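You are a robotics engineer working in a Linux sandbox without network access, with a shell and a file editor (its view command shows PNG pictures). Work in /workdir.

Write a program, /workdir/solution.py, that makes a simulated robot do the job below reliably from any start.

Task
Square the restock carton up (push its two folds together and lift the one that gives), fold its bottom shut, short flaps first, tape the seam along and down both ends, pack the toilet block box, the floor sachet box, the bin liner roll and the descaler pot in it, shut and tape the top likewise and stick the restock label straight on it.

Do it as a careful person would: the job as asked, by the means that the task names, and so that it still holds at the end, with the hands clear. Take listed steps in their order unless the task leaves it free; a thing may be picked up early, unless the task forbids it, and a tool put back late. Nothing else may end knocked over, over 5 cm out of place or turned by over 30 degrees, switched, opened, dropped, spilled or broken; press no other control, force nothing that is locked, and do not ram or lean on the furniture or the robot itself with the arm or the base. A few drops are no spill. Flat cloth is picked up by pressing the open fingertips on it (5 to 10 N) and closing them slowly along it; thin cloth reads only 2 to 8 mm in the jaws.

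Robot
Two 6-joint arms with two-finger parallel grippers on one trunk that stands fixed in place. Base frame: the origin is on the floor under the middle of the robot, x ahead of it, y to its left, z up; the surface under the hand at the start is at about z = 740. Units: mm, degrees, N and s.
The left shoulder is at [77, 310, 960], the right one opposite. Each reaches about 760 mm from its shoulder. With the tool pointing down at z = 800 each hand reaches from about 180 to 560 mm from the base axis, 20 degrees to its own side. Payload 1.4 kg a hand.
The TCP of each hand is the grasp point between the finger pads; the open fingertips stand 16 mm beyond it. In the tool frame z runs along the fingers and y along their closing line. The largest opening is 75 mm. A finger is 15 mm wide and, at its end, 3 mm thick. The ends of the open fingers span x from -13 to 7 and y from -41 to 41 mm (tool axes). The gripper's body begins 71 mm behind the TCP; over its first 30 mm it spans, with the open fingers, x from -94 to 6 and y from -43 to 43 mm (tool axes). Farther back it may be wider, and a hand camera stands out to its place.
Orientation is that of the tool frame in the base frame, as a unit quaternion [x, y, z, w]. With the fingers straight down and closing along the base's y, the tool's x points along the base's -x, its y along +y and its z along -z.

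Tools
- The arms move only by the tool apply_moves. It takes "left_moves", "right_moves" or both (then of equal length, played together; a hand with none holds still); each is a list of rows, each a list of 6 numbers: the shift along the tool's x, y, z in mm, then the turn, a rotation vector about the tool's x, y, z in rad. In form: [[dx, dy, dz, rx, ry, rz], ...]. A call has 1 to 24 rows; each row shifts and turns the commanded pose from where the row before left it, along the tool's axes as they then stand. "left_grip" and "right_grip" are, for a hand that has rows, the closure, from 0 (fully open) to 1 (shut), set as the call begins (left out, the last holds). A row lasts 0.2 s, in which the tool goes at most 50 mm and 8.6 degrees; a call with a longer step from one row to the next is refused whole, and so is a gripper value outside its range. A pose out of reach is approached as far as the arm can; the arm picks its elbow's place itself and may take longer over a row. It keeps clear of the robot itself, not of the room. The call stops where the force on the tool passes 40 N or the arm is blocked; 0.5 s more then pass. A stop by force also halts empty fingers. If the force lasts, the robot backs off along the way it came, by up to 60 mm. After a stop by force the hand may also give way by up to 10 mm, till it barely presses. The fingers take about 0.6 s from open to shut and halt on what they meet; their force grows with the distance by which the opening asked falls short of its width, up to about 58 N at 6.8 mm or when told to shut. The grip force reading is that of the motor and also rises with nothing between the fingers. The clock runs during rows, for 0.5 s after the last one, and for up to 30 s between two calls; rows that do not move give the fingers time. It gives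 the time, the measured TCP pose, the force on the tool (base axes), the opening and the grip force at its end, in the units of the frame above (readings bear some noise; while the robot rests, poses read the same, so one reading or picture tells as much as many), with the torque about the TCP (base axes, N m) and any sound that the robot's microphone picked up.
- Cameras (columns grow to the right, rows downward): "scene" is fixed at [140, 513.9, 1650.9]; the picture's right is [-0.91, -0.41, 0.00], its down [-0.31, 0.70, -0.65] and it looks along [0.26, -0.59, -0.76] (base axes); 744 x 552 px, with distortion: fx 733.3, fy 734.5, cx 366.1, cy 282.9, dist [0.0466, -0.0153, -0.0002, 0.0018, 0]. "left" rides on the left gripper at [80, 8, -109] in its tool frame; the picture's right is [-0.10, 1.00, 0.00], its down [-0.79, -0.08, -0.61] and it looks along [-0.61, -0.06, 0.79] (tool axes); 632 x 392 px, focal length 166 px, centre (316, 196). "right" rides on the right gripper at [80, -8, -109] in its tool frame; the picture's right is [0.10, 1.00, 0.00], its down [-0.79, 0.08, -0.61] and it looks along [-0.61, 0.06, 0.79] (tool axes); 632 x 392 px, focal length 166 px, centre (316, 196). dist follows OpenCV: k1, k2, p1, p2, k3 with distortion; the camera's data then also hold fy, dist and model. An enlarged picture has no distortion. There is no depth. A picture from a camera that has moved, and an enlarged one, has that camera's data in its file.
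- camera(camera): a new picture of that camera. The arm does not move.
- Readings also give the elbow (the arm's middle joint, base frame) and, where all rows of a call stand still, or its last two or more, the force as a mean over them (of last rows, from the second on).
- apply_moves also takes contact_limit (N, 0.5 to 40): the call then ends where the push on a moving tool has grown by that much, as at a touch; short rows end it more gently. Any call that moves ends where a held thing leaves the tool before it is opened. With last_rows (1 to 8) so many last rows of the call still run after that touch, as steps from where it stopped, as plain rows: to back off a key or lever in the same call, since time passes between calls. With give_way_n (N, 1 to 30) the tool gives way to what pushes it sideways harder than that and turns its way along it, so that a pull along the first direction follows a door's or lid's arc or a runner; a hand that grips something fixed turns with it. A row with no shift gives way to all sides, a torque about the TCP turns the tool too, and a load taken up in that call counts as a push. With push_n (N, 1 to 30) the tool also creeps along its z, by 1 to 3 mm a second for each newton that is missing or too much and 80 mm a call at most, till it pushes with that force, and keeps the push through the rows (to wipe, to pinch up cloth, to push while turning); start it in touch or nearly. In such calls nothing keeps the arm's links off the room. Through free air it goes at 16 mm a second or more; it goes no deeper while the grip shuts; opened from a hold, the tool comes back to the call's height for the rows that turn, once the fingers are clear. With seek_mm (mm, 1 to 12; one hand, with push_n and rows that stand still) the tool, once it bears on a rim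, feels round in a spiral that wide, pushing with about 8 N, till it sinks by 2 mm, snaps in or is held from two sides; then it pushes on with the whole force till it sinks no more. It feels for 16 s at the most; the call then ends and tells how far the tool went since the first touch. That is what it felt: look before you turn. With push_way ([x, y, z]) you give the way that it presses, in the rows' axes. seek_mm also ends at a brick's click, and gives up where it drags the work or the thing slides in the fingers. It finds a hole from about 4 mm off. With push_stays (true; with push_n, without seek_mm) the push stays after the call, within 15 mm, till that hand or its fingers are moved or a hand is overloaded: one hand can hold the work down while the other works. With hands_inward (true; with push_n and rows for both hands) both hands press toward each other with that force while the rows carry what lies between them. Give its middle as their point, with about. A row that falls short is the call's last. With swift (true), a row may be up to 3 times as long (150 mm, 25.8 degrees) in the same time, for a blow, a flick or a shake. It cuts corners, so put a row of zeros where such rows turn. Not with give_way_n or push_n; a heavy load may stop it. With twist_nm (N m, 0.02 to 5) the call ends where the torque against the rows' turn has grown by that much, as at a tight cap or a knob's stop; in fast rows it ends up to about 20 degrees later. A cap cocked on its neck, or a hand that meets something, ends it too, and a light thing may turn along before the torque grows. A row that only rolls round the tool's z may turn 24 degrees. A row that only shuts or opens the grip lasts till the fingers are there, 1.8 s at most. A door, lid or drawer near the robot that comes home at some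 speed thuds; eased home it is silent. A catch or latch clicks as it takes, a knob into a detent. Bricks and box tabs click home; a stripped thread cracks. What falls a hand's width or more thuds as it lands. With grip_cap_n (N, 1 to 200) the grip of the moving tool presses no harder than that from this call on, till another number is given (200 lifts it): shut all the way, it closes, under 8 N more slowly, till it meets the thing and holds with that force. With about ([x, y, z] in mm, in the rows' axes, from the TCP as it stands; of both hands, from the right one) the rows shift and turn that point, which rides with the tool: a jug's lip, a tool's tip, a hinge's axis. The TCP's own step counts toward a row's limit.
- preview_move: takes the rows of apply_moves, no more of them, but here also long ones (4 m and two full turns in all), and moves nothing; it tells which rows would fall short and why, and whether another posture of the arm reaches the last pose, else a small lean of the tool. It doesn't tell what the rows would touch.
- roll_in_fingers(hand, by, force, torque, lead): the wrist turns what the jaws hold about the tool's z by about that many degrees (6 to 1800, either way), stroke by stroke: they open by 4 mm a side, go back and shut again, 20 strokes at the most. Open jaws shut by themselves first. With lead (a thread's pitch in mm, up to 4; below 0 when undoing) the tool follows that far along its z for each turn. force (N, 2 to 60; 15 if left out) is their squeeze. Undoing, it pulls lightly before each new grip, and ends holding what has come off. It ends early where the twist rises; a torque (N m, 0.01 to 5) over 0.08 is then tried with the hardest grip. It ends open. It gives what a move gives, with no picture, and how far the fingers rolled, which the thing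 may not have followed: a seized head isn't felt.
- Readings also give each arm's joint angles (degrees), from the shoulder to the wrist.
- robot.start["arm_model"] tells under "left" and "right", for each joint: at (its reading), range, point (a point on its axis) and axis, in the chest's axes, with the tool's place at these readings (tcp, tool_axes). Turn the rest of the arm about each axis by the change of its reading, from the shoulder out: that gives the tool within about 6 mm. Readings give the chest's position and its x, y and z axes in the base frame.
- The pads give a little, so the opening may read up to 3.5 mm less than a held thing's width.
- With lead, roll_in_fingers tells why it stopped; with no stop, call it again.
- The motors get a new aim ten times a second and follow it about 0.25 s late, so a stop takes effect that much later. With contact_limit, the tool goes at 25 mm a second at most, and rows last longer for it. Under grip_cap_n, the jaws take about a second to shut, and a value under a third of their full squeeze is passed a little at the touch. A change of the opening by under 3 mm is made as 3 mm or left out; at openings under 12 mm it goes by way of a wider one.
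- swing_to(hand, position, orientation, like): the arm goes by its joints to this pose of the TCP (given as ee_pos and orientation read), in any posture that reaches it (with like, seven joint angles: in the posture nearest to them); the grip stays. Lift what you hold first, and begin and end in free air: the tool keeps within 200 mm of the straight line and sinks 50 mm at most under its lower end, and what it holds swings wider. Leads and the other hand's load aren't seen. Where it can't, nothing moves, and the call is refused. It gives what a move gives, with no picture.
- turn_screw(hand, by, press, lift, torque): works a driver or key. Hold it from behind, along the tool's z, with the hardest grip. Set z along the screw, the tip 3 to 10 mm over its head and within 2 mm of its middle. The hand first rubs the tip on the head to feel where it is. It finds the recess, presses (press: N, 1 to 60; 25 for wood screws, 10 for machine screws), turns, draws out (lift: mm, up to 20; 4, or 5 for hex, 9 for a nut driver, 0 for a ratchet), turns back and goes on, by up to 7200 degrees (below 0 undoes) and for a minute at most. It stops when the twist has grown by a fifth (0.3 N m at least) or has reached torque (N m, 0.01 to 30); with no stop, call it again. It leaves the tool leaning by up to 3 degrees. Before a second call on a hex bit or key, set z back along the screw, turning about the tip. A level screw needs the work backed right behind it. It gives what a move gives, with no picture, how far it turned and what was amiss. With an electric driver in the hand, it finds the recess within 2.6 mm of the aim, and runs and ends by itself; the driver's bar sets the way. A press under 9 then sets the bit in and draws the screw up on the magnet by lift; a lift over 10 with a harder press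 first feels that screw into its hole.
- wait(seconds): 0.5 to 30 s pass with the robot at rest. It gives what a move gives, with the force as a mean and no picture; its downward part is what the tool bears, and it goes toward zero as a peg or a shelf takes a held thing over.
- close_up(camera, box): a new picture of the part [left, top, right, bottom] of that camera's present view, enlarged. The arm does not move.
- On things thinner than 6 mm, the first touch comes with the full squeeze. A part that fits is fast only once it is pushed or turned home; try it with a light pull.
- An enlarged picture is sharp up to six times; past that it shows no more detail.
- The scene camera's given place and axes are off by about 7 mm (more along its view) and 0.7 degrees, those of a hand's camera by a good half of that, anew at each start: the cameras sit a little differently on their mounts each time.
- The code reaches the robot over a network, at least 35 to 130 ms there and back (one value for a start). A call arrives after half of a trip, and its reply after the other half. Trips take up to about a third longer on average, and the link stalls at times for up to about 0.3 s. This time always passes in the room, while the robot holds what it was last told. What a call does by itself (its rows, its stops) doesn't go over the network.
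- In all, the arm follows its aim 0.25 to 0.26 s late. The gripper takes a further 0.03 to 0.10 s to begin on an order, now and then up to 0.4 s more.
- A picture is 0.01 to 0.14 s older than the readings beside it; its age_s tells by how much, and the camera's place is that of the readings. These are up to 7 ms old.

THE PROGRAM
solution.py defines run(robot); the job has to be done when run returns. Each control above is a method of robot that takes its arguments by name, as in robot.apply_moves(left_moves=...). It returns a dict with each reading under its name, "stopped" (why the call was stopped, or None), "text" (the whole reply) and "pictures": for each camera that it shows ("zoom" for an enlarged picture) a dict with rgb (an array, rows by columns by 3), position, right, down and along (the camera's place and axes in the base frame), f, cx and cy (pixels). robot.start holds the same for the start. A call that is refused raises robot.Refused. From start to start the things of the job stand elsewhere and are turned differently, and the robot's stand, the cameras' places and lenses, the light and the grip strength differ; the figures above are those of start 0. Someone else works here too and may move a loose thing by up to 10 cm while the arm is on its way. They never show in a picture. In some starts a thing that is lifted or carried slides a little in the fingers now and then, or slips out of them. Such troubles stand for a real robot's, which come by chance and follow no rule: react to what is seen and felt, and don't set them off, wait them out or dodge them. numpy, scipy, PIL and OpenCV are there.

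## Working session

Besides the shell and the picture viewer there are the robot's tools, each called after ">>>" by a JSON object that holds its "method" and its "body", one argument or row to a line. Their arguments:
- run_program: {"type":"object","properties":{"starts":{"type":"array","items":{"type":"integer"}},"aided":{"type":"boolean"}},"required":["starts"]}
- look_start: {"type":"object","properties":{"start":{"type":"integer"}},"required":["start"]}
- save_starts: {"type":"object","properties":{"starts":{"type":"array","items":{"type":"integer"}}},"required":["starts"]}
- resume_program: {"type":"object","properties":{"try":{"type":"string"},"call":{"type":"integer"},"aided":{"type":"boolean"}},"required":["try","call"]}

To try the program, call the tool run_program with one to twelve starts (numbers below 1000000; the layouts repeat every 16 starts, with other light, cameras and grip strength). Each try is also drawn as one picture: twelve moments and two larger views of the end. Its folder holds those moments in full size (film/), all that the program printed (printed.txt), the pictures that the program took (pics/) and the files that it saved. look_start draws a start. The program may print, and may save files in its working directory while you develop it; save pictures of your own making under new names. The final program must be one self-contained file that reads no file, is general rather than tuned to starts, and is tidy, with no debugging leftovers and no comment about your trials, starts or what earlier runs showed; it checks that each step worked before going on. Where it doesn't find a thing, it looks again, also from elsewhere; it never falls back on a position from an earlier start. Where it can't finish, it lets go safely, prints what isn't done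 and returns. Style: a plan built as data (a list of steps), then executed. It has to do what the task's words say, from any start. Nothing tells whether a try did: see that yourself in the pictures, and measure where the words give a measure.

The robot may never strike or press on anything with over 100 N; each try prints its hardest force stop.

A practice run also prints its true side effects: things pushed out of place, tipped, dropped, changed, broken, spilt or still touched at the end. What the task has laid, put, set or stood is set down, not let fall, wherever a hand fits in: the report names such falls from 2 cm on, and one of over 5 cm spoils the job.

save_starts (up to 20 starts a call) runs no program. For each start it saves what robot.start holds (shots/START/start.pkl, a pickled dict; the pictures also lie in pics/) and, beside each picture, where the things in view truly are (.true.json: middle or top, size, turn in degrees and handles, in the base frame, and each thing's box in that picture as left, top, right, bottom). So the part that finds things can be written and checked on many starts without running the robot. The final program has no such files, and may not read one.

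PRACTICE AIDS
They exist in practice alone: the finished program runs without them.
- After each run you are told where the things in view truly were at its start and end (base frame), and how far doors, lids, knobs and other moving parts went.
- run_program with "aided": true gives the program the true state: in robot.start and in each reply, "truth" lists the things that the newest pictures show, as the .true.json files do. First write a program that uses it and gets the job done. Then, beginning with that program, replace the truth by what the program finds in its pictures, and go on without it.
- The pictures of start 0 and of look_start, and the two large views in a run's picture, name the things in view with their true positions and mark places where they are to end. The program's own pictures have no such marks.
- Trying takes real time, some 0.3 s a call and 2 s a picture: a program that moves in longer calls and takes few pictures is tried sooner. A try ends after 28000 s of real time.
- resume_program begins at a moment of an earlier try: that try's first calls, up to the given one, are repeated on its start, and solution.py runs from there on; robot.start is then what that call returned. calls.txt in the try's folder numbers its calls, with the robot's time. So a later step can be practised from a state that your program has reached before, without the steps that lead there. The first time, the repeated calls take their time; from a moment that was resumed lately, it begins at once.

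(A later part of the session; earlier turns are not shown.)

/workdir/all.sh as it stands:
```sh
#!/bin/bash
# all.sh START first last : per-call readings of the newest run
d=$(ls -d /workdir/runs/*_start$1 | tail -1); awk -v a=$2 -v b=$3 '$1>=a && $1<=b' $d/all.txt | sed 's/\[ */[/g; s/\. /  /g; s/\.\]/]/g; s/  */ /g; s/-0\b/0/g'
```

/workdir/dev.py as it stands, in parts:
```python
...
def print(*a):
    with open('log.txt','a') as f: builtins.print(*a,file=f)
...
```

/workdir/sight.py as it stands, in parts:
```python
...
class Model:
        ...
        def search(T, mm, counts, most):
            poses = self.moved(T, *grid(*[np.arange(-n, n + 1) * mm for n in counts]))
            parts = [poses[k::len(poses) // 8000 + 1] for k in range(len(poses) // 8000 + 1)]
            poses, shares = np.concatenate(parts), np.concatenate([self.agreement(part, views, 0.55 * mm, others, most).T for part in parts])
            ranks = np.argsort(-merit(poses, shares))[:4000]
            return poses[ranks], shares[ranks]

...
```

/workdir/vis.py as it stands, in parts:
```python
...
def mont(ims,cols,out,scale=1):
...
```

```bash
cd /workdir; tail -25 runs/074_start58/log.txt | cut -c1-220; for s in 49 52 59 63 50; do echo ==== $s; awk '/^##### 12/{f=1} /^##### 13/{if(f)exit} f' runs/074_start$s/log.txt | cut -c1-210 | head -24; done
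```

```text
      [ 549. -223.  905.] hd 102 z [ 63.  23. -74.] bB4 bT-1 bW96 fB0 lB0 lT1 lW84 rB0 rW84
tipped #143 t287 | l [302. 453. 985.] err [-2.  1. -3.] F[ 2.  0. -0.] w0 | r [ 417. -156. 1019.] err [ 1. -4. -1.] F[-6. -4. -4.] w3
      [ 360. -162.  907.] hd 99 z [ 28.  17. -94.] bB2 bT-1 bW101 fB0 lB0 lT1 lW79 rB0 rW79
  see 17 carton 1 [ 406. -139.  876.] 103 [57. 43.] ERR [ 1. -3. -1.] 4.8
##### 4 lay the tape gun ready t 296.5 call 149 cpu 99 real 887 MB 284 1913
   carry tape gun score 0.95 right [ 600. -600.] 30
  see 18 tape gun 1 [ 621. -699.  769.] -1 [75. 45.] ERR [5. 1. 0.] 0.2
gripped #155 t311 | l [302. 453. 985.] err [-2.  1. -3.] F[1. 1. 0.] w0 | r [ 430. -661.  756.] err [ 1.  1. -2.] F[-1. -1.  2.] w22
      
lowered #160 t317 | l [302. 453. 985.] err [-2.  1. -3.] F[ 0. -0.  0.] w0 | r [ 417. -670.  760.] err [ 0. -3.  2.] F[ 0.  0. -1.] w22
      
##### 5 spread the long bottom flaps t 320.4 call 163 cpu 100 real 918 MB 284 1907
   astride both score 0.62 [  0. -10.   3.] [ 7. -4.  6.] [-1. -9.  5.] [ 5. -3.  8.]
  see 19 carton 1 [ 408. -135.  876.] 102 [35. 34.] ERR [1. 6. 0.] 4.4
ene.py", line 87, in look
    if views and self.locate(name, views, reach, swing):
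                 ~~~~~~~~~~~^^^^^^^^^^^^^^^^^^^^^^^^^^^
  File "/workdir/scene.py", line 57, in locate
    for T, form in [(self.box, self.form), *self.maybe] for variant in variants(form, reach)]
                                                                       ~~~~~~~~^^^^^^^^^^^^^
  File "/workdir/carton.py", line 65, in variants
    corners = [90] if form.corner == 90 else [88, 82, 76] + [68, 60] * (form.corner < 70 or doubt > 100)
                                                            ~~~~~~~~~^~~~~~~~~~~~~~~~~~~~~~~~~~~~~~~~~~~
TypeError: can't multiply sequence by non-int of type 'numpy.bool'

==== 49
##### 12 lay the carton on its side t 595.9 call 286 cpu 147 real 1448 MB 283 2045
   shove both score 0.55 [ 0.5 -0.7 -0.5] [ 0.1  0.9 -0.5]
clamped 252 #293 t614 | l [371. -53. 879.] err [-2.  1. -7.] F[-7.  7. -1.] w0 | r [ 526. -252.  877.] err [ 0. -0. -9.] F[10. -7. -2.] w0
      [ 479. -123.  876.] hd 129 z [  -1.   -0. -100.] bB90 bW92 fB90 fT1 lB90 lT0 lW88 rB90 rW88
clamped 251 #296 t616 | l [408. -27. 884.] err [-1. -1. -2.] F[-10.  10.   1.] w0 | r [ 496. -262.  881.] err [ 1. -1. -5.] F[ 10. -10.  -2.] w0
      [ 483. -129.  876.] hd 113 z [  -1.    0. -100.] bB90 bW92 fB90 fT1 lB90 lT0 lW88 rB90 rW88
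  see 28 carton 2 [ 481. -134.  876.] 104 [73. 38.] ERR [-1. -2. -0.] -0.3
   turn the carton left score 1.05 room 26.0 z [ 0.8 -0.6 -0.3]
   [ 0.  -0.7  0.7] 84.0
   turn the carton right score 0.5 room 9.0 z [ 0.7  0.7 -0.1]
   [0.1 0.8 0.6] 55.0
  >> 307 641.1 ['stopped in row 3 (left hand): the arm was blocked (hand on something outside); the commanded pose is now the measured one']
PRINT Could not lay the carton on its side: the robot stopped: stopped in row 3 (left hand): the arm was blocked (hand on something outside); the commanded pose is now the measured one.
!!!!! TROUBLE Failed('the robot stopped: stopped in row 3 (left hand): the arm was blocked (hand on something outside); the commanded pose is now the measured one') [804, 326, 25, 35, 397]
trouble #308 t641 | l [391. -51. 908.] err [0. 0. 0.] F[ 0.  0. -0.] w74 | r [ 440. -244.  906.] err [0. 0. 0.] F[-0. -0. -0.] w74
      [ 489. -129.  876.] hd 103 z [  -1.    0. -100.] bB90 bW92 fB90 fT1 lB90 lT0 lW88 rB90 rW88
  see 29 carton 1 [ 486. -126.  876.] 103 [68. 33.] ERR [-3.  2. -0.] 0.3
##### 12 lay the carton on its side t 662.6 call 320 cpu 154 real 1562 MB 283 2070
   turn the carton left score 1.04 room 25.0 z [ 0.8 -0.6 -0.3]
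   [-0.1 -0.7  0.7] 84.0
   turn the carton right score 0.47 room 7.0 z [ 0.7  0.7 -0.1]
   [0.1 0.8 0.6] 55.0
clamped 240 #328 t686 | l [394. -48. 915.] err [3. 1. 5.] F[-2. 10. -4.] w75 | r [ 435. -227.  906.] err [-5.  4. -4.] F[ 1. -9. -4.] w74
      [ 496. -122.  896.] hd 102 z [-22.  -0. -98.] bB90 bW92 fB90 fT1 lB90 lT0 lW88 rB90 rW88
==== 52
##### 12 lay the carton on its side t 1150.9 call 549 cpu 212 real 2376 MB 288 2517
   shove both score 0.56 [ 0.5 -0.7 -0.5] [ 0.1  0.9 -0.5]
clamped 251 #556 t1169 | l [322. -75. 883.] err [-5.  0. -3.] F[-3.  2. -2.] w0 | r [ 482. -268.  881.] err [ 2.  4. -5.] F[ 4. -4. -0.] w0
      [ 432. -143.  876.] hd 129 z [  -0.   -0. -100.] bB90 fB90 fT1 lB90 lT0 lW92 rB90 rT1 rW92
clamped 251 #559 t1172 | l [365. -35. 883.] err [-8. -0. -3.] F[-10.   9.   2.] w0 | r [ 465. -265.  883.] err [ 3.  3. -3.] F[ 8. -9. -1.] w0
      [ 430. -140.  876.] hd 114 z [   0.    0. -100.] bB90 bW88 fB90 lB90 lT0 lW92 rB90 rT1 rW92
  see 49 carton 2 [ 431. -136.  876.] 105 [76. 35.] ERR [ 3.  0. -0.] -0.2
   turn the carton left score 0.93 room 25.0 z [ 0.6 -0.4 -0.7]
   [-0.5 -0.7  0.5] 55.0
   turn the carton right score 0.39 room 8.0 z [ 0.7  0.7 -0.1]
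   [0.1 0.8 0.5] 68.0
  >> 569 1197.2 ['stopped in row 7 (right hand): the force on the tool passed its limit at 40 N (the readings are from after the stop); the commanded pose is now the measured one']
PRINT Could not lay the carton on its side: the robot stopped: stopped in row 7 (right hand): the force on the tool passed its limit at 40 N (the readings are from after the stop); the commanded pose is now the
!!!!! TROUBLE Failed('the robot stopped: stopped in row 7 (right hand): the force on the tool passed its limit at 40 N (the readings are from after the stop); the commanded pose is now the measured one') [804, 
trouble #570 t1197 | l [328. -46. 859.] err [0. 0. 0.] F[ 1. -2. -0.] w74 | r [ 432. -277.  937.] err [0. 0. 0.] F[ 1. -0.  8.] w74
      [ 433. -122.  876.] hd 103 z [  -0.   -0. -100.] bB90 fB90 fT0 lB90 lT0 lW92 rB90 rT1 rW92
  see 50 carton 1 [ 436. -124.  876.] 104 [68. 34.] ERR [ 3. -2. -0.] 0.3
##### 12 lay the carton on its side t 1220.7 call 582 cpu 218 real 2495 MB 288 2604
   turn the carton left score 1.0 room 20.0 z [ 0.8 -0.6 -0.3]
   [-0.2 -0.6  0.7] 84.0
   turn the carton right score 0.41 room 9.0 z [ 0.6  0.7 -0.3]
   [-0.   0.8  0.6] 55.0
clamped 241 #589 t1241 | l [342. -47. 902.] err [ 3.  1. -1.] F[-3.  9. -7.] w74 | r [ 391. -228.  907.] err [-3.  2. -2.] F[ 3. -8. -5.] w75
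      [ 443. -123.  894.] hd 103 z [-24.  -4. -97.] bB90 fB90 fT0 lB90 lT0 lW92 rB90 rT1 rW92
==== 59
##### 12 lay the carton on its side t 565.6 call 256 cpu 140 real 1377 MB 282 2169
   shove both score 0.48 [ 0.5 -0.7 -0.5] [ 0.1  0.9 -0.5]
clamped 249 #263 t581 | l [363. -56. 884.] err [-2. -0. -2.] F[-7.  7. -1.] w0 | r [ 519. -251.  886.] err [2. 3. 0.] F[ 8. -7. -2.] w0
      [ 468. -130.  876.] hd 133 z [  -0.   -0. -100.] bB90 fB90 fT1 lB90 lT0 lW88 rB90 rT0 rW88
clamped 251 #266 t584 | l [395. -28. 887.] err [-5. -1.  1.] F[-8.  7.  1.] w0 | r [ 490. -261.  887.] err [3. 1. 1.] F[ 7. -7. -2.] w0
      [ 470. -130.  876.] hd 118 z [  -0.   -0. -100.] bB90 bW92 fB90 lB90 lT0 lW88 rB90 rT0 rW88
  see 25 carton 2 [ 475. -132.  876.] 108 [65. 34.] ERR [ 1. -2. -0.] 0.3
   turn the carton left score 1.05 room 31.0 z [ 0.9 -0.4 -0.3]
   [-0.1 -0.8  0.7] 84.0
   turn the carton right score 0.42 room 6.0 z [ 0.5  0.9 -0.1]
   [-0.1  0.7  0.7] 55.0
clamped 158 #279 t612 | l [ 372. -110.  957.] err [ -6. -44.  48.] F[-1.  1. -4.] w74 | r [ 406. -210.  908.] err [-29.  34.   5.] F[ 2. -2. -3.] w74
      [ 490. -143.  876.] hd 131 z [  -0.   -0. -100.] bB90 fB90 fT2 lB90 lT0 lW88 rB90 rT0 rW88
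PRINT Could not lay the carton on its side: the carton has slipped from between the hands.
!!!!! TROUBLE Failed('the carton has slipped from between the hands') [804, 326, 29]
trouble #280 t612 | l [ 372. -110.  957.] err [ -6. -44.  48.] F[-1.  1. -4.] w74 | r [ 406. -210.  908.] err [-29.  34.   5.] F[ 2. -2. -3.] w74
      [ 490. -143.  876.] hd 131 z [  -0.   -0. -100.] bB90 fB90 fT2 lB90 lT0 lW88 rB90 rT0 rW88
  see 26 carton 1 [ 487. -141.  876.] 131 [67. 35.] ERR [-3.  3. -0.] -0.5
##### 12 lay the carton on its side t 638.8 call 292 cpu 147 real 1505 MB 282 2067
   shove both score 0.61 [ 0.5 -0.7 -0.5] [ 0.1  0.9 -0.5]
clamped 250 #299 t658 | l [379. -59. 883.] err [-3. -1. -3.] F[-0.  2. -4.] w0 | r [ 520. -265.  887.] err [1. 2. 1.] F[10. -8. -1.] w0
      [ 478. -140.  876.] hd 128 z [  -0.   -0. -100.] bB90 fB90 fT1 lB90 lT0 lW88 rB90 rT0 rW88
clamped 251 #302 t661 | l [397. -32. 884.] err [-9. -3. -2.] F[-8.  8.  0.] w0 | r [ 490. -265.  888.] err [3. 1. 2.] F[  8. -10.  -1.] w0
      [ 472. -134.  876.] hd 118 z [   0.    0. -100.] bB90 bW92 fB90 lB90 lT0 lW88 rB90 rT0 rW88
==== 63
##### 12 lay the carton on its side t 562.2 call 264 cpu 147 real 1409 MB 283 2052
   shove both score 0.48 [ 0.5 -0.7 -0.5] [ 0.1  0.9 -0.5]
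clamped 250 #271 t577 | l [345. -55. 881.] err [-1.  0. -5.] F[-3.  3. -3.] w0 | r [ 501. -251.  886.] err [1. 2. 0.] F[ 9. -5. -2.] w0
      [ 455. -125.  876.] hd 132 z [  -0.   -0. -100.] bB90 fB90 fT1 lB90 lT1 lW88 rB90 rT0 rW88
clamped 250 #274 t580 | l [374. -30. 885.] err [-5. -1. -1.] F[-5.  8.  2.] w0 | r [ 471. -260.  886.] err [2. 2. 0.] F[ 7. -8. -1.] w0
      [ 455. -127.  876.] hd 118 z [  -0.   -0. -100.] bB90 bW92 fB90 lB90 lT1 lW88 rB90 rT0 rW88
  see 26 carton 2 [ 460. -129.  876.] 110 [70. 36.] ERR [ 1. -3. -0.] 0.1
   turn the carton left score 1.0 room 29.0 z [ 0.9 -0.4 -0.3]
   [-0.2 -0.7  0.7] 84.0
   turn the carton right score 0.07 room 1.0 z [ 0.5  0.9 -0.1]
   [-0.1  0.8  0.6] 55.0
clamped 243 #287 t609 | l [360. -60. 901.] err [ 3.  4. -2.] F[-2.  7. -5.] w74 | r [ 419. -239.  901.] err [-4.  3. -1.] F[ 4. -9. -2.] w74
      [ 465. -124.  894.] hd 109 z [-24.  -9. -97.] bB90 fB90 fT0 lB90 lT1 lW88 rB90 rT0 rW88
clamped 241 #290 t613 | l [372. -59. 966.] err [ 2.  1. -2.] F[-8. 13. -3.] w74 | r [ 433. -235.  965.] err [-3.  3. -2.] F[-1. -7. -3.] w74
      [ 447. -132.  902.] hd 109 z [-90. -29. -33.] bB90 fB90 fT0 lB90 lT1 lW88 rB90 rT0 rW88
clamped 241 #293 t616 | l [388. -51. 934.] err [ 3.  4. -6.] F[-8.  9. -2.] w74 | r [ 434. -232.  934.] err [-4.  5.  0.] F[ 2. -8.  0.] w74
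      [ 434. -136.  858.] hd 107 z [-95. -30.  -3.] bB90 fB90 fT0 lB90 lT1 lW88 rB90 rT0 rW88
  >> 295 619.1 ['stopped in row 2 (left hand): the held thing left the tool; the commanded pose is now the measured one']
PRINT Could not lay the carton on its side: the robot stopped: stopped in row 2 (left hand): the held thing left the tool; the commanded pose is now the measured one.
!!!!! TROUBLE Failed('the robot stopped: stopped in row 2 (left hand): the held thing left the tool; the commanded pose is now the measured one') [804, 326, 30, 34, 35, 397]
trouble #296 t619 | l [437. -34. 902.] err [0. 0. 0.] F[1. 1. 0.] w74 | r [ 487. -221.  903.] err [0. 0. 0.] F[-1. -0. -1.] w74
      [ 482. -123.  829.] hd 107 z [-96. -29.   0.] bB90 fB90 fT0 lB90 lT1 lW88 rB90 rT0 rW88
  see 27 carton 1 [ 480. -119.  825.] 106 [57. 33.] ERR [-3.  4. -3.] -0.5
##### 12 lay the carton on its side t 639.5 call 307 cpu 154 real 1545 MB 283 2067
==== 50
##### 12 lay the carton on its side t 514.8 call 246 cpu 140 real 1323 MB 279 2217
   shove both score 0.56 [ 0.5 -0.7 -0.5] [ 0.1  0.9 -0.5]
clamped 250 #253 t533 | l [339. -58. 884.] err [ 0.  1. -2.] F[-1.  2. -4.] w0 | r [ 496. -252.  884.] err [ 2.  2. -2.] F[10. -8. -1.] w0
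      [ 452. -125.  876.] hd 130 z [  -0.   -0. -100.] bB90 fB90 fT1 lB90 lT0 lW88 rB90 rT1 rW88
clamped 250 #256 t536 | l [358. -31. 883.] err [-4. -1. -3.] F[-8.  9.  0.] w0 | r [ 458. -260.  886.] err [2. 3. 0.] F[ 6. -7. -2.] w0
      [ 446. -124.  876.] hd 117 z [  -0.   -0. -100.] bB90 fB90 fT1 lB90 lT0 lW88 rB90 rT1 rW88
  see 26 carton 2 [ 437. -129.  876.] 108 [78. 40.] ERR [-2. -0. -0.] -0.1
   turn the carton left score 0.97 room 19.0 z [ 0.6 -0.4 -0.7]
   [-0.4 -0.7  0.6] 68.0
   turn the carton right score 0.37 room 6.0 z [ 0.5  0.9 -0.1]
   [-0.1  0.7  0.7] 55.0
clamped 241 #268 t558 | l [343. -58. 904.] err [ 4.  4. -5.] F[-1.  6. -4.] w75 | r [ 393. -237.  903.] err [-4.  4.  0.] F[ 2. -7. -3.] w74
      [ 446. -124.  894.] hd 106 z [-22.  -8. -97.] bB90 fB90 fT1 lB90 lT0 lW88 rB90 rT1 rW88
clamped 240 #271 t562 | l [359. -54. 966.] err [ 3.  3. -5.] F[-8. 11. -4.] w75 | r [ 406. -233.  968.] err [-3.  5.  0.] F[-3. -6. -3.] w74
      [ 414. -135.  892.] hd 104 z [-97. -25.  -6.] bB90 fB90 fT1 lB90 lT0 lW88 rB90 rT1 rW88
clamped 241 #274 t565 | l [366. -51. 934.] err [ 2.  3. -4.] F[-1.  7.  0.] w75 | r [ 412. -231.  935.] err [-1.  6.  1.] F[ 3. -8.  1.] w74
      [ 408. -138.  855.] hd 105 z [-96. -26.   7.] bB90 fB90 fT1 lB90 lT0 lW88 rB90 rT1 rW88
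set down #277 t569 | l [413. -21. 933.] err [ 2.  2. -5.] F[-2.  0. -4.] w74 | r [ 469. -238.  937.] err [-1.  0. -1.] F[ 0.  1. -3.] w74
      [ 463. -125.  829.] hd 106 z [-96. -27.   0.] bB90 fB90 fT1 lB90 lT0 lW88 rB90 rT1 rW88
  see 27 carton 2 [ 461. -126.  825.] 106 [78. 46.] ERR [-2. -1. -4.] 0.5
```

```bash
cd /workdir; ./all.sh 49 300 308 | cut -c1-230; echo; ./all.sh 52 563 570| cut -c1-230; echo; ./all.sh 59 270 280| cut -c1-230; echo;  awk '/^##### 12/{f++} f>=2' runs/074_start49/log.txt | cut -c1-200 | sed -n 6,60p
```

```text
302 627.9 | l [377 -39 910] e[1 2 -1] P[0 0 0] F[5 -4 -3] w74 q[52 11 144 -46 104 29] | r [486 -282 914] e[1 -3 -2] P[0 0 0] F[0 0 -2] w0 q[-20 54 65 81 32 6]
304 635.9 | l [376 -39 910] e[1 2 -2] P[0 0 0] F[3 -2 0] w74 q[52 11 144 -46 104 29] | r [434 -263 904] e[0 -3 -1] P[0 0 0] F[4 -2 -4] w74 q[-21 16 154 -64 22 -3]
305 638.0 | l [399 -28 864] e[2 2 -3] P[0 0 0] F[-2 2 3] w74 q[54 21 141 -53 106 29] | r [456 -269 864] e[-1 -2 -3] P[0 0 0] F[0 -3 5] w74 q[-18 27 157 -79 25 -1]
306 639.4 | l [399 -31 867] e[2 -2 0] P[2 -10 0] F[-4 12 1] w75 q[54 21 141 -53 106 29] | r [454 -265 862] e[-3 1 -5] P[-2 10 0] F[2 -8 2] w74 q[-17 27 157 -80 25 0]
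307 641.1 | l [405 -21 892] e[0 0 0] P[0 0 0] F[0 0 0] w74 q[51 12 136 -34 103 33] | r [465 -269 897] e[0 0 0] P[0 0 0] F[0 0 0] w74 q[-16 9 151 -45 28 -7]

566 1187.0 | l [319 -45 895] e[-2 1 -2] P[0 0 0] F[-2 3 -2] w74 q[60 11 124 1 111 20] | r [462 -275 914] e[1 2 -2] P[0 0 0] F[1 -1 -2] w0 q[-19 51 72 77 32 6]
568 1194.9 | l [319 -46 895] e[-2 1 -2] P[0 0 0] F[-1 3 0] w74 q[60 11 124 1 111 20] | r [410 -278 938] e[22 -16 33] P[0 0 0] F[1 -4 12] w74 q[-24 12 159 -73 21 -4]
569 1197.2 | l [346 -14 862] e[0 0 0] P[0 0 0] F[1 -2 0] w74 q[60 18 123 -2 114 20] | r [456 -305 935] e[0 0 0] P[0 0 0] F[1 0 8] w74 q[-22 20 158 -89 28 5]

272 596.6 | l [379 -60 950] e[15 -11 45] P[0 0 0] F[3 2 6] w74 q[58 15 138 -51 123 22] | r [480 -279 917] e[2 -1 -2] P[0 0 0] F[1 -1 -2] w0 q[-22 50 78 77 32 73]
273 598.1 | l [379 -60 950] e[15 -11 45] P[0 0 0] F[3 0 8] w74 q[58 15 138 -51 123 22] | r [481 -305 941] e[2 -1 -2] P[0 0 0] F[7 -5 -1] w0 q[-25 45 78 77 35 77]
275 607.2 | l [379 -60 950] e[15 -11 45] P[0 0 0] F[2 0 7] w74 q[58 15 138 -51 123 22] | r [436 -266 899] e[2 -2 2] P[0 0 0] F[3 -2 -3] w74 q[-22 21 139 -32 10 -38]
276 609.3 | l [409 -47 938] e[26 -13 71] P[0 0 0] F[-4 6 12] w74 q[59 22 134 -60 125 22] | r [462 -265 866] e[3 0 -1] P[0 0 0] F[1 -4 -1] w74 q[-19 29 144 -53 12 -29]
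277 610.7 | l [394 -75 940] e[11 -42 73] P[3 -9 0] F[-2 6 8] w74 q[60 22 133 -60 120 24] | r [433 -229 861] e[-27 36 -6] P[-3 9 0] F[-2 -2 2] w74 q[-17 30 146 -53 6 -26]
278 612.0 | l [388 -80 943] e[-1 -48 43] P[3 -9 0] F[-1 1 -4] w74 q[58 16 129 -41 112 30] | r [439 -224 900] e[-27 39 0] P[-3 9 0] F[2 -2 -3] w74 q[-15 17 138 -18 8 -36]

clamped 240 #328 t686 | l [394. -48. 915.] err [3. 1. 5.] F[-2. 10. -4.] w75 | r [ 435. -227.  906.] err [-5.  4. -4.] F[ 1. -9. -4.] w74
      [ 496. -122.  896.] hd 102 z [-22.  -0. -98.] bB90 bW92 fB90 fT1 lB90 lT0 lW88 rB90 rW88
clamped 239 #331 t690 | l [415. -45. 971.] err [ 5.  1. -2.] F[-5. 10. -2.] w75 | r [ 452. -225.  966.] err [-6.  3. -4.] F[-6. -6. -4.] w74
      [ 465. -129.  885.] hd 99 z [-98. -16. -11.] bB90 bT1 bW92 fB90 fT1 lB90 lT0 lW88
clamped 239 #334 t693 | l [434. -39. 937.] err [ 6.  2. -4.] F[-7. 10. -2.] w75 | r [ 454. -223.  933.] err [-7.  4. -2.] F[ 0. -9.  1.] w74
      [ 430. -134.  845.] hd 98 z [-86. -13.  49.] bB90 bW92 fB90 fT1 lB90 lT0 lW88 rT0 rW88
set down #337 t697 | l [478. -14. 946.] err [-1.  0. -3.] F[ 3. -2. -1.] w74 | r [ 524. -231.  949.] err [ 0. -0. -1.] F[-2.  1. -2.] w74
      [ 475. -128.  832.] hd 100 z [-56.  -9.  82.] bT1 fB90 fT1 lB90 lT0 lW88 rB90 rT0 rW88
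  see 30 carton 2 [ 483. -116.  825.] 118 [59.  9.] ERR [22.  7. -5.] 11.0
  see 31 carton 4 [ 489. -119.  825.] 109 [64.  6.] ERR [-18.  -4.  33.] 5.0
  see 32 carton 4 [ 548. -106.  825.] 104 [68. 19.] ERR [42.  9. 33.] -0.3
##### 13 stand it on its bottom t 711.6 call 346 cpu 170 real 1666 MB 283 2208
   stand up right score 1.57 top 70 z [ 0.7  0.2 -0.7]
  see 33 carton 1 [ 552. -104.  825.] 103 [64. 13.] ERR [45. 12. 33.] -1.1
  see 34 carton 2 [ 549. -108.  825.] 103 [64. 22.] ERR [43.  7. 33.] -1.4
  see 35 carton 4 [ 550. -108.  825.] 103 [70. 24.] ERR [43.  7. 33.] -1.1
PRINT Could not stand it on its bottom: the flap is not in the jaws.
!!!!! TROUBLE Failed('the flap is not in the jaws') [804, 286, 197]
trouble #361 t752 | l [304. 452. 987.] err [-0.  0. -0.] F[3. 0. 1.] w74 | r [615. -92. 968.] err [0. 2. 0.] F[-2. -0.  1.] w0
      [627. -84. 793.] hd 104 z [  0.  -0. 100.] bB90 bT1 bW92 fB90 fT1 lT0 lW88 rT0 rW88
  see 36 carton 2 [ 568. -100.  825.] 102 [58. 12.] ERR [-59. -15.  33.] -1.9
  see 37 carton 4 [672. -77. 825.] 104 [71. 24.] ERR [46.  8. 32.] -0.6
##### 13 stand it on its bottom t 773.6 call 375 cpu 179 real 1765 MB 283 2168
   stand up right score 1.45 top 70 z [ 0.9  0.2 -0.5]
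  see 38 carton 1 [678. -83. 825.] 103 [63.  6.] ERR [51.  1. 33.] -1.0
  see 39 carton 2 [673. -78. 825.] 103 [69. 20.] ERR [46.  6. 33.] -0.8
  see 40 carton 4 [673. -81. 825.] 103 [74. 21.] ERR [46.  4. 33.] -0.5
PRINT Could not stand it on its bottom: the flap is not in the jaws.
!!!!! TROUBLE Failed('the flap is not in the jaws') [804, 286, 197]
trouble #387 t799 | l [ 310.  457. 1002.] err [ 0. -0.  0.] F[-0.  0. -0.] w74 | r [676. -85. 974.] err [ 5. -3. 12.] F[-4. -2.  2.] w0
      [689. -96. 835.] hd 130 z [48. 39. 78.] bB90 bT3 bW92 fT1 lB90 lT0 lW88 rT1 rW88
  see 41 carton 2 [ 674. -110.  825.] 133 [72. 17.] ERR [28. 29. 32.] 0.8
  see 42 carton 4 [ 679. -107.  825.] 130 [76. 17.] ERR [34. 33. 33.] -1.4
  see 43 carton 4 [ 677. -122.  825.] 124 [76. 12.] ERR [32. 19. 33.] -7.5
  see 44 carton 4 [ 680. -115.  825.] 131 [79. 15.] ERR [35. 25. 33.] -0.7
PRINT While letting go: the carton is not to be found.
!!!!! TROUBLE Failed('the carton is not to be found') [547, 527, 90]
trouble #408 t832 | l [474.  29. 981.] err [-1.  0. -2.] F[ 3. -2. -1.] w74 | r [ 568. -277.  957.] err [-2. -2. -1.] F[-4.  1.  0.] w20
      [ 645. -140.  792.] hd 132 z [  1.   1. 100.] bB90 bT1 bW92 fT1 lT0 lW88 rB90 rT1 rW88
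  see 45 carton 2 [675. -98. 825.] 131 [74. 19.] ERR [30. 42. 32.] -1.0
  see 46 carton 4 [676. -99. 825.] 131 [81. 19.] ERR [30. 41. 32.] -1.0
##### 13 stand it on its bottom t 862.6 call 424 cpu 197 real 1927 MB 283 2154
   stand up right score 1.45 top 70 z [ 0.7  0.6 -0.5]
  see 47 carton 1 [677. -87. 825.] 141 [62.  5.] ERR [32. 52. 32.] 8.8
  see 48 carton 2 [ 680. -104.  825.] 132 [74. 13.] ERR [35. 35. 32.] 0.0
  see 49 carton 4 [ 681. -108.  825.] 129 [75. 19.] ERR [36. 31. 32.] -2.5
PRINT Could not stand it on its bottom: the flap is not in the jaws.
!!!!! TROUBLE Failed('the flap is not in the jaws') [804, 286, 197]
trouble #437 t890 | l [301. 452. 988.] err [-3.  0. -0.] F[ 2.  1. -1.] w74 | r [ 682. -112.  964.] err [ 1. -2.  2.] F[-3. -2.  0.] w0
      [685. -90. 832.] hd 129 z [44. 35. 83.] bB90 bT2 bW92 fT1 lT0 lW88 rB90 rT1 rW88
  see 50 carton 2 [ 674. -102.  825.] 132 [74. 20.] ERR [23. 20. 32.] -0.7
  see 51 carton 4 [685. -93. 825.] 136 [71. 21.] ERR [34. 29. 32.] 4.3
##### 13 stand it on its bottom t 909.5 call 451 cpu 205 real 2012 MB 283 2316
   stand up right score 1.35 top 70 z [ 0.8  0.4 -0.5]
  see 52 carton 1 [ 702. -104.  825.] 132 [67. 12.] ERR [51. 19. 32.] -0.3
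```

```bash
cd /workdir; python3 - <<'E'
import cv2,glob
from vis import mont
fs=[glob.glob(f'runs/074_start{s}/w/{n:04d}*')[0] for s,n in ((49,308),(52,570),(59,279),(63,287))]
mont([cv2.imread(f)[...,::-1] for f in fs],2,'v/a.png',0.9)
E
sed -n 255,424p core.py
```

```text
        return centres, np.r_[45, 45, 50, 48, 42, 40, 38, 42, 40, 40, 38, hand[:, 3]]

    def gap(self, q, hand, obstacles):
        """Smallest gap between the arm and the obstacles, or between its hand and its own upper arm."""
        centres, radii = self.spheres(q, hand)
        upper, outer = unit(centres[..., :1, :] - centres[..., 2:3, :]), centres[..., 11:, :] - centres[..., 2:3, :]
        outer -= (outer * upper).sum(-1, keepdims=True).clip(0, UPPER) * upper
        return np.minimum(clearance(centres, radii, obstacles), (np.linalg.norm(outer, axis=-1) - 50 - radii[11:]).min(-1))

    def body(self, T=None, width=None, berth=32):
        """The arm as an obstacle, where it is or with its tool at T."""
        centres, radii = self.spheres(self.q if T is None else self.joints(T)[0], self.hand(width))
        more = np.where(radii >= 16, berth, radii)
        more[len(radii) - len(self.held):] = 10
        return centres, radii + more

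    def rate(self, tracks, obstacles, hand):
        """Score candidate tracks (N, K, 4, 4) by joint room and by clearance; 0 is just feasible.

        `obstacles` holds one list for each of the K moments."""
        q, room = self.joints(tracks)
        jump = np.abs(np.diff(q, axis=1)).max((1, 2), initial=0)
        room = np.minimum(room.min(1), 70 - jump)
        gap = np.full(len(tracks), 25.0)
        for k in np.argsort(np.abs(np.linspace(-1, 1, tracks.shape[1])))[::-1]:
            alive = (room > 0) & (gap > -10)
            if alive.any():
                gap[alive] = np.minimum(gap[alive], self.gap(q[alive, k], hand, obstacles[k]))
        return np.minimum(room / 15, np.where(room > 0, gap / 12, -1))

    def stroke(self, points, obstacles, hand, liking=0, tip=TIP):
        """Poses that lead the fingertip through the points, turning the hand as little as room allows."""
        tracks = pose(np.asarray(points)[:, None], STANCES, tip)
        scores = np.array([self.rate(T[:, None], [near], hand) for T, near in zip(tracks, obstacles)])
        costs = np.where(scores > 0, 1 / scores.clip(0.02, 1.5) ** 2, 1e4 - scores) - liking
        total, back = costs[0], []
        for cost in costs[1:]:
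            ways = total[NEIGHBOURS] + TURNS
            back.append(NEIGHBOURS[np.arange(len(ways)), ways.argmin(1)])
            total = ways.min(1) + cost
        picks = [total.argmin()]
        for before in back[::-1]:
            picks.insert(0, before[picks[0]])
        moments = np.arange(len(picks))
        return tracks[moments, picks], scores[moments, picks].min()

    def route(self, goal, obstacles, hand, want=25):
        """Tool poses along a free way through joint space, found on a random road map."""
        ends = np.array([self.joints(self.aim)[0], self.joints(goal)[0]])
        tight = self.gap(ends, hand, obstacles) - 3

        def free(q):
            away = np.linalg.norm((q[:, None] - ends) * SWEEP, axis=-1)
            return self.gap(q, hand, obstacles) >= (tight + away / 12).min(1).clip(None, want)

        def line(a, b, mm):
            return np.linspace(a, b, int(np.linalg.norm((b - a) * SWEEP) / mm) + 2)

        for count, stride in ((0, 1), (200, 3000), (400, 400), (900, 100), (900, 100)):
            about = ends[0] + RANDOM.uniform(-0.5, 1.5, (count, 1)).clip(0, 1) * (ends[1] - ends[0])
            nodes = about + RANDOM.normal(size=(count, 6)) * RANDOM.uniform(15, 190, (count, 1)) / SWEEP
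            nodes = nodes.clip(LOW + [8, 8, 35, 10, 14, 10], HIGH - [8, 8, 8, 10, 14, 10])
            nodes = np.r_[ends, nodes[free(nodes) & (np.abs(self.joints(self.tool(nodes))[0] - nodes) < 1).all(1)]]
            cost = spatial.distance.cdist(nodes * SWEEP, nodes * SWEEP)
            cost, tried = 40 + cost + cost ** 2 / stride, set()
            for _ in range(250):
                before = sparse.csgraph.dijkstra(cost, indices=1, return_predecessors=True)[1]
                if before[0] < 0:
                    break
                chain = [0]
                while chain[-1] != 1:
                    chain.append(before[chain[-1]])
                edges = list(zip(chain, chain[1:]))
                for a, b in set(edges) - tried:
                    cost[a, b] = cost[b, a] = cost[a, b] * free(line(nodes[a], nodes[b], 14)).all()
                tried.update(edges)
                if all(cost[edge] for edge in edges):
                    return self.tool(np.concatenate([line(nodes[a], nodes[b], 30)[1:] for a, b in edges]))
        raise Failed(f'no free way for the {self.name} arm')


class Rig:
    """Moves the soft arms along true poses, leading the joints by their friction and their load."""

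    def __init__(self, robot):
        self.robot, self.heard = robot, ''
        self.left, self.right = self.arms = Arm('left'), Arm('right')
        self.take(robot.start)
        for arm in self.arms:
            self.rest(arm)

    def take(self, reply):
        for arm in self.arms:
            if arm.name + '_ee_pos' in reply:
                R = Rotation.from_quat(reply[arm.name + '_orientation']).as_matrix()
                arm.read = arm.joints(pose(reply[arm.name + '_ee_pos'], R), true=False)[0]
                arm.width = reply[arm.name + '_gripper_width']
                arm.force = np.array(reply[arm.name + '_contact_force'])
        return reply

    def other(self, arm):
        return self.right if arm is self.left else self.left

    @staticmethod
    def rest(arm):
        arm.aim, arm.sent, arm.lead, arm.push = arm.now, arm.tool(arm.read, true=False), np.zeros(6), NONE

    def realign(self, arm):
        """Make the robot's commanded pose the one that the arm is in, whatever a stop has made of it."""
        self.rest(arm)
        turn = Rotation.from_matrix(arm.sent[:3, :3]).as_quat()
        self.take(self.robot.swing_to(hand=arm.name, position=arm.sent[:3, 3].tolist(), orientation=turn.tolist(),
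                                      like=np.insert(arm.read, 2, 0).tolist()))

    def move(self, tracks, push=None, width=None, mm=32, deg=6, **options):
        """Lead the arms together through their poses, ramping to the given pushes (N)."""
        push, width, self.heard = push or {}, width or {}, ''
        tracks = {arm: np.r_[[arm.aim], np.reshape(track, (-1, 4, 4))] for arm, track in tracks.items()}
        legs = len(next(iter(tracks.values()))) - 1
        pushes = {arm: np.r_[[arm.push], push[arm]] if np.ndim(push.get(arm)) == 2
                  else np.linspace(arm.push, push.get(arm, arm.push), legs + 1) for arm in tracks}
        counts = [max(max(pieces(*tracks[arm][k:k + 2], mm, deg), int(np.ptp(pushes[arm][k:k + 2], axis=0).max() / 2))
                      for arm in tracks) for k in range(legs)]
        plans = {arm: self.commands(arm, tracks[arm], pushes[arm], counts) for arm in tracks}
        rows = [{arm: plan[0] for arm, plan in plans.items()}]
        for k in range(1, sum(counts) + 1):
            n = max(pieces(plan[k - 1][0], plan[k][0], 48, 8.3) for plan in plans.values())
            rows += [{arm: (between(plan[k - 1][0], plan[k][0], (i + 1) / n), *plan[k][1:])
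                      for arm, plan in plans.items()} for i in range(n)]
        for first in range(0, len(rows) - 1, 24):
            part, call = rows[first:first + 25], dict(options)
            for arm in tracks:
                call[arm.name + '_moves'] = [step(a[arm][0], b[arm][0]).tolist() for a, b in zip(part, part[1:])]
                if arm in width:
                    call[arm.name + '_grip'] = 1 - width[arm] / 75
            reply = self.take(self.robot.apply_moves(**call))
            for arm in tracks:
                arm.sent, arm.aim, arm.lead, arm.push = part[-1][arm]
            self.heard += ' '.join(line for line in reply['text'].splitlines() if 'heard' in line)
            if reply['stopped'] or 'out of reach' in reply['text']:
                for arm in self.arms if reply['stopped'] else tracks:
                    (self.rest if reply['stopped'] else self.realign)(arm)
                raise Failed(f"the robot stopped: {reply['stopped'] or 'a pose was out of reach'}")

    @staticmethod
    def commands(arm, track, pushes, counts):
        """(pose to send, true aim, friction lead, push) for each row of a track."""
        aims = [between(track[k], track[k + 1], (i + 1) / n) for k, n in enumerate(counts) for i in range(n)]
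        forces = np.concatenate([np.linspace(pushes[k], pushes[k + 1], n + 1)[1:] for k, n in enumerate(counts)])
        qs = arm.joints(np.array([arm.aim] + aims))[0]
        reached = arm.tool(qs[1:].clip(LOW + arm.offset, HIGH + arm.offset))
        if np.linalg.norm((reached - aims)[:, :3, 3], axis=1).max() > 35:
            raise Failed(f'a pose is out of reach of the {arm.name} arm')
        plan = [(arm.sent, arm.aim, arm.lead, arm.push)]
        for aim, q, moved, force in zip(aims, qs[1:], np.diff(qs, axis=0), forces):
            lead = np.clip(plan[-1][2] + 2 * moved, -FRICTION, FRICTION)
            give = arm.flex(q, force, arm.point) + arm.flex(q, UP * arm.weight[0], arm.weight[1])
            order = np.clip(q - arm.offset + lead + give / max(arm.strain(q, give), 1), LOW + 0.3, HIGH - 0.3)
            plan.append((arm.tool(order, true=False), aim, lead, force))
        return plan

    def go(self, arm, track, push=None, width=None, **options):
        self.move({arm: track}, None if push is None else {arm: np.asarray(push, float)},
                  None if width is None else {arm: width}, **options)

    def travel(self, arm, goal, obstacles, width=None):
        """Go to a pose through free air."""
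        hand = np.r_[arm.hand(), arm.hand(width)] if width is not None else arm.hand()
        way = arm.route(goal, [*obstacles, *TRUNK, self.other(arm).body(berth=45)], hand)
        self.go(arm, way, push=NONE, width=width, mm=40, deg=7)
```

View /workdir/v/a.png

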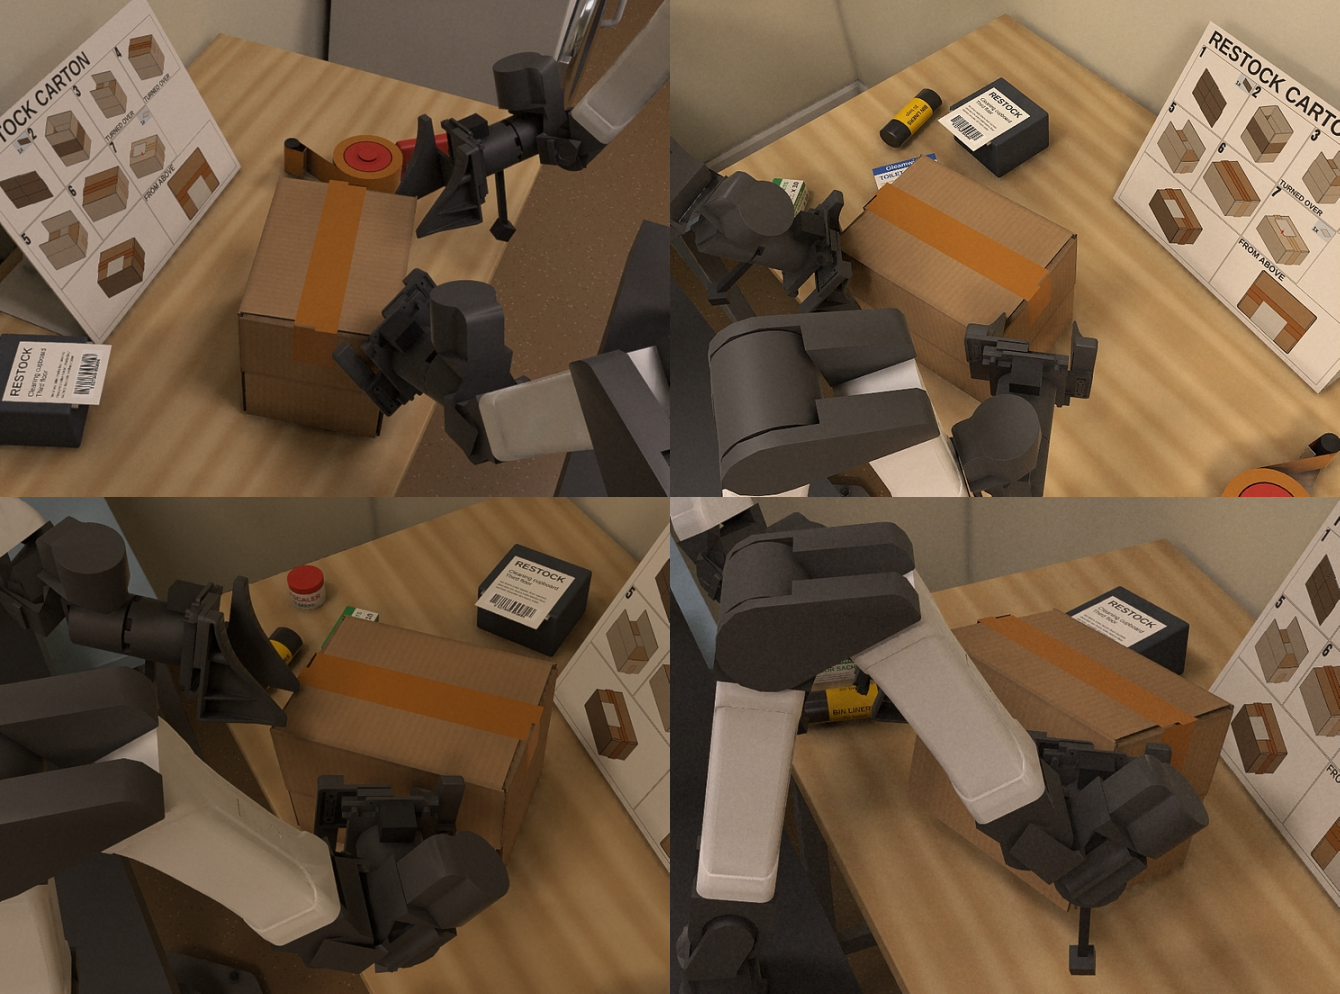

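```bash
cd /workdir; python3 - <<'E'
import glob,re,numpy as np
for f in sorted(glob.glob('runs/07[014]_start*/log.txt')):
    L=open(f).read().split('\n'); 
    for i,l in enumerate(L):
        if 'turn the carton left' in l:
            most=[L[i+1].split()[-1],L[i+3].split()[-1]]; sc=L[i+2].split()[5]; th=[]
            for k in range(i+4,min(i+22,len(L))):
                if 'TROUBLE' in L[k]: th.append('T'); break
                if L[k].startswith(('clamped','set down')):
                    m=re.search(r'z \[(.*?)\]',L[k+1])
                    if m: z=np.array(m.group(1).split(),float); th.append(round(np.degrees(np.arccos(np.clip(-z[2]/100,-1,1)))))
                if L[k].startswith('set down'): break
            print(f[5:16],most,sc,th)
E
sed -n 150,254p core.py; awk '/^##### 12/{f++} f>=2' runs/074_start59/log.txt | cut -c1-200 | sed -n 7,26p
```

```text
070_start0/ ['-0.3]', 'rW88'] l [90, 'T']
070_start1/ ['-0.3]', 'rW88'] l [65, 108, 90]
070_start10 ['-0.3]', 'rW88'] l ['T']
070_start10 ['-0.3]', 'rW88'] l ['T']
070_start10 ['-0.3]', 'rW88'] l ['T']
070_start10 ['-0.3]', 'rW88'] l ['T']
070_start10 ['-0.3]', 'rW88'] l ['T']
070_start12 ['-0.3]', 'rW88'] l [81, 110, 90]
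070_start14 ['-0.5]', 'rW88'] l [90, 'T']
070_start3/ ['-0.3]', 'rW88'] l [89, 106, 90]
070_start9/ ['-0.3]', 'rW88'] l [90, 'T']
071_start37 ['84.0', '55.0'] 0.36 ['T']
071_start37 ['84.0', '55.0'] 0.35 [8, 90, 'T']
071_start38 ['84.0', '55.0'] 0.36 [11, 87, 94, 90]
071_start39 ['84.0', '68.0'] 0.2 [0, 'T']
071_start39 ['68.0', '55.0'] 0.41 [14, 88, 94, 90]
071_start40 ['84.0', '68.0'] 0.33 [8, 26, 'T']
071_start40 ['55.0', '68.0'] 0.27 [14, 91, 96, 90]
071_start42 ['84.0', '68.0'] 0.24 [0, 'T']
071_start42 ['84.0', '55.0'] 0.42 [14, 72, 91, 90]
071_start43 ['84.0', '55.0'] 0.46 [0, 'T']
071_start43 ['68.0', '55.0'] 0.54 [14, 90, 100, 90]
071_start47 ['84.0', '55.0'] 0.12 [0, 'T']
071_start47 ['84.0', '55.0'] 0.18 [14, 88, 96, 90]
074_start49 ['84.0', '55.0'] 0.5 ['T']
074_start49 ['84.0', '55.0'] 0.47 [11, 84, 119, 145]
074_start50 ['68.0', '55.0'] 0.37 [14, 87, 94, 90]
074_start52 ['55.0', '68.0'] 0.39 ['T']
074_start52 ['84.0', '55.0'] 0.41 [14, 65, 73, 90]
074_start53 ['68.0', '55.0'] 0.36 [16, 99, 102, 90]
074_start54 ['84.0', '55.0'] 0.32 [14, 84, 95, 90]
074_start55 ['84.0', '55.0'] 0.32 [16, 111, 95, 90]
074_start57 ['84.0', '55.0'] 0.2 [14, 103, 104, 90]
074_start59 ['84.0', '55.0'] 0.42 [0, 'T']
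074_start59 ['84.0', '55.0'] 0.4 [0, 44, 'T']
074_start62 ['84.0', '55.0'] 0.41 [16, 86, 92, 90]
074_start63 ['84.0', '55.0'] 0.07 [14, 71, 88, 'T']
STANCES = stances()
TURNS, NEIGHBOURS = spatial.cKDTree(STANCES.reshape(-1, 9)).query(STANCES.reshape(-1, 9), 20)
TURNS = 8 * TURNS ** 2


class Arm:
    """Shape, kinematics and state of one arm. Poses are true ones: the readings, corrected."""

    def __init__(self, name):
        self.name, self.side = name, 1 if name == 'left' else -1
        self.offset, self.base, self.lens = np.zeros(6), np.zeros(3), np.eye(4)
        self.held, self.weight = NOTHING, (0.0, NONE)
        self.point, self.push, self.lead = TIP, NONE, np.zeros(6)
        self.read = self.sent = self.aim = self.width = self.force = self.tint = self.eye = self.focal = None

    def links(self, q, true=True):
        """Shoulder, elbow, wrist joints and tool pose for these joint angles."""
        out, across = level(-self.side * q[..., 0]), level(90 - self.side * q[..., 0])

        def along(deg):
            return sin(deg)[..., None] * out + cos(deg)[..., None] * UP

        pitch, yaw, roll = q[..., 1:4].sum(-1), self.side * (q[..., 4:5] - 90), -self.side * q[..., 5:6]
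        shoulder = np.array([60, 300 * self.side, 960]) + self.base * true + 20 * out
        elbow = shoulder + UPPER * along(q[..., 1])
        knuckle = elbow + FORE * along(q[..., 1] + q[..., 2] - FORE_BEND)
        wrist = knuckle + WRIST * along(pitch)
        z, n = along(pitch) * cos(yaw) + across * sin(yaw), along(pitch - 90)
        x = -n * cos(roll) - np.cross(z, n) * sin(roll)
        return shoulder, elbow, knuckle, wrist, pose(wrist + HAND * z + HAND_ASIDE * x, axes(z, x))

    def tool(self, q, true=True):
        return self.links(q, true)[-1]

    def joints(self, T, true=True):
        """Joint angles for tool poses, and how far inside their ranges they are."""
        x, z = T[..., :3, 0], T[..., :3, 2]
        w = T[..., :3, 3] - HAND * z - HAND_ASIDE * x - [60, 300 * self.side, 960] - self.base * true
        turn = heading(w)
        pitch = np.degrees(np.arctan2((z * level(turn)).sum(-1), z[..., 2]))
        pitch = wrap(pitch - 110) + 110
        yaw = np.degrees(np.arcsin(np.clip((z * level(turn + 90)).sum(-1), -1, 1)))
        r = np.hypot(w[..., 0], w[..., 1]) - 20 - WRIST * sin(pitch)
        h = w[..., 2] - WRIST * cos(pitch)
        bend = np.degrees(np.arccos(np.clip((r ** 2 + h ** 2 - UPPER ** 2 - FORE ** 2) / (2 * UPPER * FORE), -1, cos(12))))
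        lift = np.degrees(np.arctan2(r, h) - np.arctan2(FORE * sin(bend), UPPER + FORE * cos(bend)))
        m = cos(pitch)[..., None] * level(turn) - sin(pitch)[..., None] * UP
        roll = np.degrees(np.arctan2((np.cross(m, x) * z).sum(-1), (m * x).sum(-1)))
        q = np.stack([-self.side * turn, lift, bend + FORE_BEND, pitch - lift - bend - FORE_BEND,
                      90 + self.side * yaw, -self.side * roll], -1)
        room = np.minimum(q - LOW - self.offset.clip(0), HIGH + self.offset.clip(None, 0) - q).min(-1)
        return q, np.minimum(room, bend - 24)

    @property
    def q(self):
        return self.read + self.offset

    @property
    def now(self):
        return self.tool(self.q)

    @property
    def tip(self):
        return place(self.now, TIP)

    @property
    def working(self):
        """Where the tool's working point is."""
        return place(self.now, self.point)

    def flex(self, q, force, at):
        """Degrees by which the joints give when the tool's point `at` exerts this force."""
        points = place(self.tool(q + np.r_[np.zeros((1, 6)), np.eye(6) * 0.01]), at)
        return np.degrees((points[1:] - points[0]) @ force / np.radians(10) / STIFFNESS)

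    def strain(self, q, give):
        """A give of the joints, as a share of the most that is safe from the arm counting as blocked."""
        off = step(self.tool(q), self.tool(q + give))
        return max(np.linalg.norm(off[:3]) / 105, np.linalg.norm(off[3:]) / 0.385)

    def strength(self, T, way):
        """The hardest push from this pose."""
        q = self.joints(T)[0]
        return 20 / self.strain(q, self.flex(q, 20 * way, TIP))

    def hand(self, width=None, bare=0):
        """Spheres (x, y, z, r) that fill the gripper and its load, less `bare` mm of the fingertips."""
        half = (self.width if width is None else width) / 2
        balls = [(x, s * (half + min(r * (0.5 if z > 5 else 0.9), 10)), z, r)
                 for x, z, r in FINGER for s in (1, -1) if z <= 15 - bare]
        balls += [(x, y, -82, 22) for x in (-76, -44, -12) for y in (-22, 22)]
        balls += [(-44, 0, -112, 31), (-44, 0, -140, 31), (87, 8 * self.side, -123, 21)]
        balls += [(x, 8 * self.side, -127, 9) for x in (10, 35, 58)]
        return np.r_[balls, self.held]

    def spheres(self, q, hand):
        shoulder, elbow, knuckle, wrist, T = self.links(q)
        out = level(-self.side * q[..., 0])
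        over_elbow, over_wrist = (sin(pitch) * UP - cos(pitch) * out
                                  for pitch in (q[..., 1:3].sum(-1)[..., None], q[..., 1:4].sum(-1)[..., None]))
        bend, motor = elbow + 60 * over_elbow, wrist + 70 * over_wrist
        limbs = [shoulder + (elbow - shoulder) * t for t in (0.4, 0.7, 1)]
        limbs += [bend + (knuckle - bend) * t for t in (0.1, 0.3, 0.5, 0.75, 1)]
        limbs += [(knuckle + motor) / 2, motor, wrist]
        centres = np.concatenate([np.stack(limbs, -2), place(T, hand[:, :3])], -2)
  see 27 carton 2 [ 473. -132.  876.] 110 [68. 36.] ERR [ 1. -2. -0.] 0.3
   turn the carton left score 1.05 room 31.0 z [ 0.9 -0.4 -0.3]
   [-0.1 -0.7  0.7] 84.0
   turn the carton right score 0.4 room 7.0 z [ 0.5  0.9 -0.1]
   [-0.1  0.8  0.6] 55.0
clamped 291 #316 t692 | l [412. -37. 948.] err [39. 31. 38.] F[-2. 16. -1.] w75 | r [ 438. -263.  882.] err [  1. -18. -20.] F[  2. -14.  -8.] w72
      [ 461. -116.  887.] hd 94 z [  -8.    3. -100.] bB90 fB90 fT-1 lB90 lT0 lW88 rB90 rT0 rW88
clamped 285 #319 t696 | l [441. -19. 973.] err [50. 43.  1.] F[-3. 17. -2.] w75 | r [ 429. -249.  955.] err [-22.  -9. -12.] F[ -9. -12.  -3.] w73
      [ 447. -110.  914.] hd 92 z [-68. -13. -72.] bB90 fB90 fT-1 lB90 lT0 lW88 rB90 rT0 rW88
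PRINT Could not lay the carton on its side: the carton has slipped from between the hands.
!!!!! TROUBLE Failed('the carton has slipped from between the hands') [804, 326, 29]
trouble #321 t698 | l [414. -21. 921.] err [ 14.  37. -46.] F[ 3. 12. -7.] w75 | r [ 437. -237.  970.] err [-17.   3.   9.] F[ -5. -12.   2.] w73
      [ 392. -120.  887.] hd 94 z [-92. -18. -36.] bB90 fB90 fT-1 lB90 lT1 lW88 rB90 rT0 rW88
  see 28 carton 1 [ 464. -151.  825.] 130 [29.  8.] ERR [158. -24.  -0.] 40.4
  see 29 carton 2 [ 370. -127.  825.] 80 [56.  6.] ERR [65. -0. -0.] -10.4
  see 30 carton 3 [ 346. -128.  825.] 86 [60. 16.] ERR [41. -2. -1.] -3.6
  see 31 carton 3 [ 345. -128.  825.] 85 [64. 24.] ERR [40. -1. -0.] -5.0
##### 12 lay the carton on its side t 737.9 call 339 cpu 163 real 1700 MB 282 2165
##### 13 stand it on its bottom t 737.9 call 339 cpu 163 real 1700 MB 282 2165
   stand up right score 1.5 top 70 z [ 0.7 -0.1 -0.7]
```

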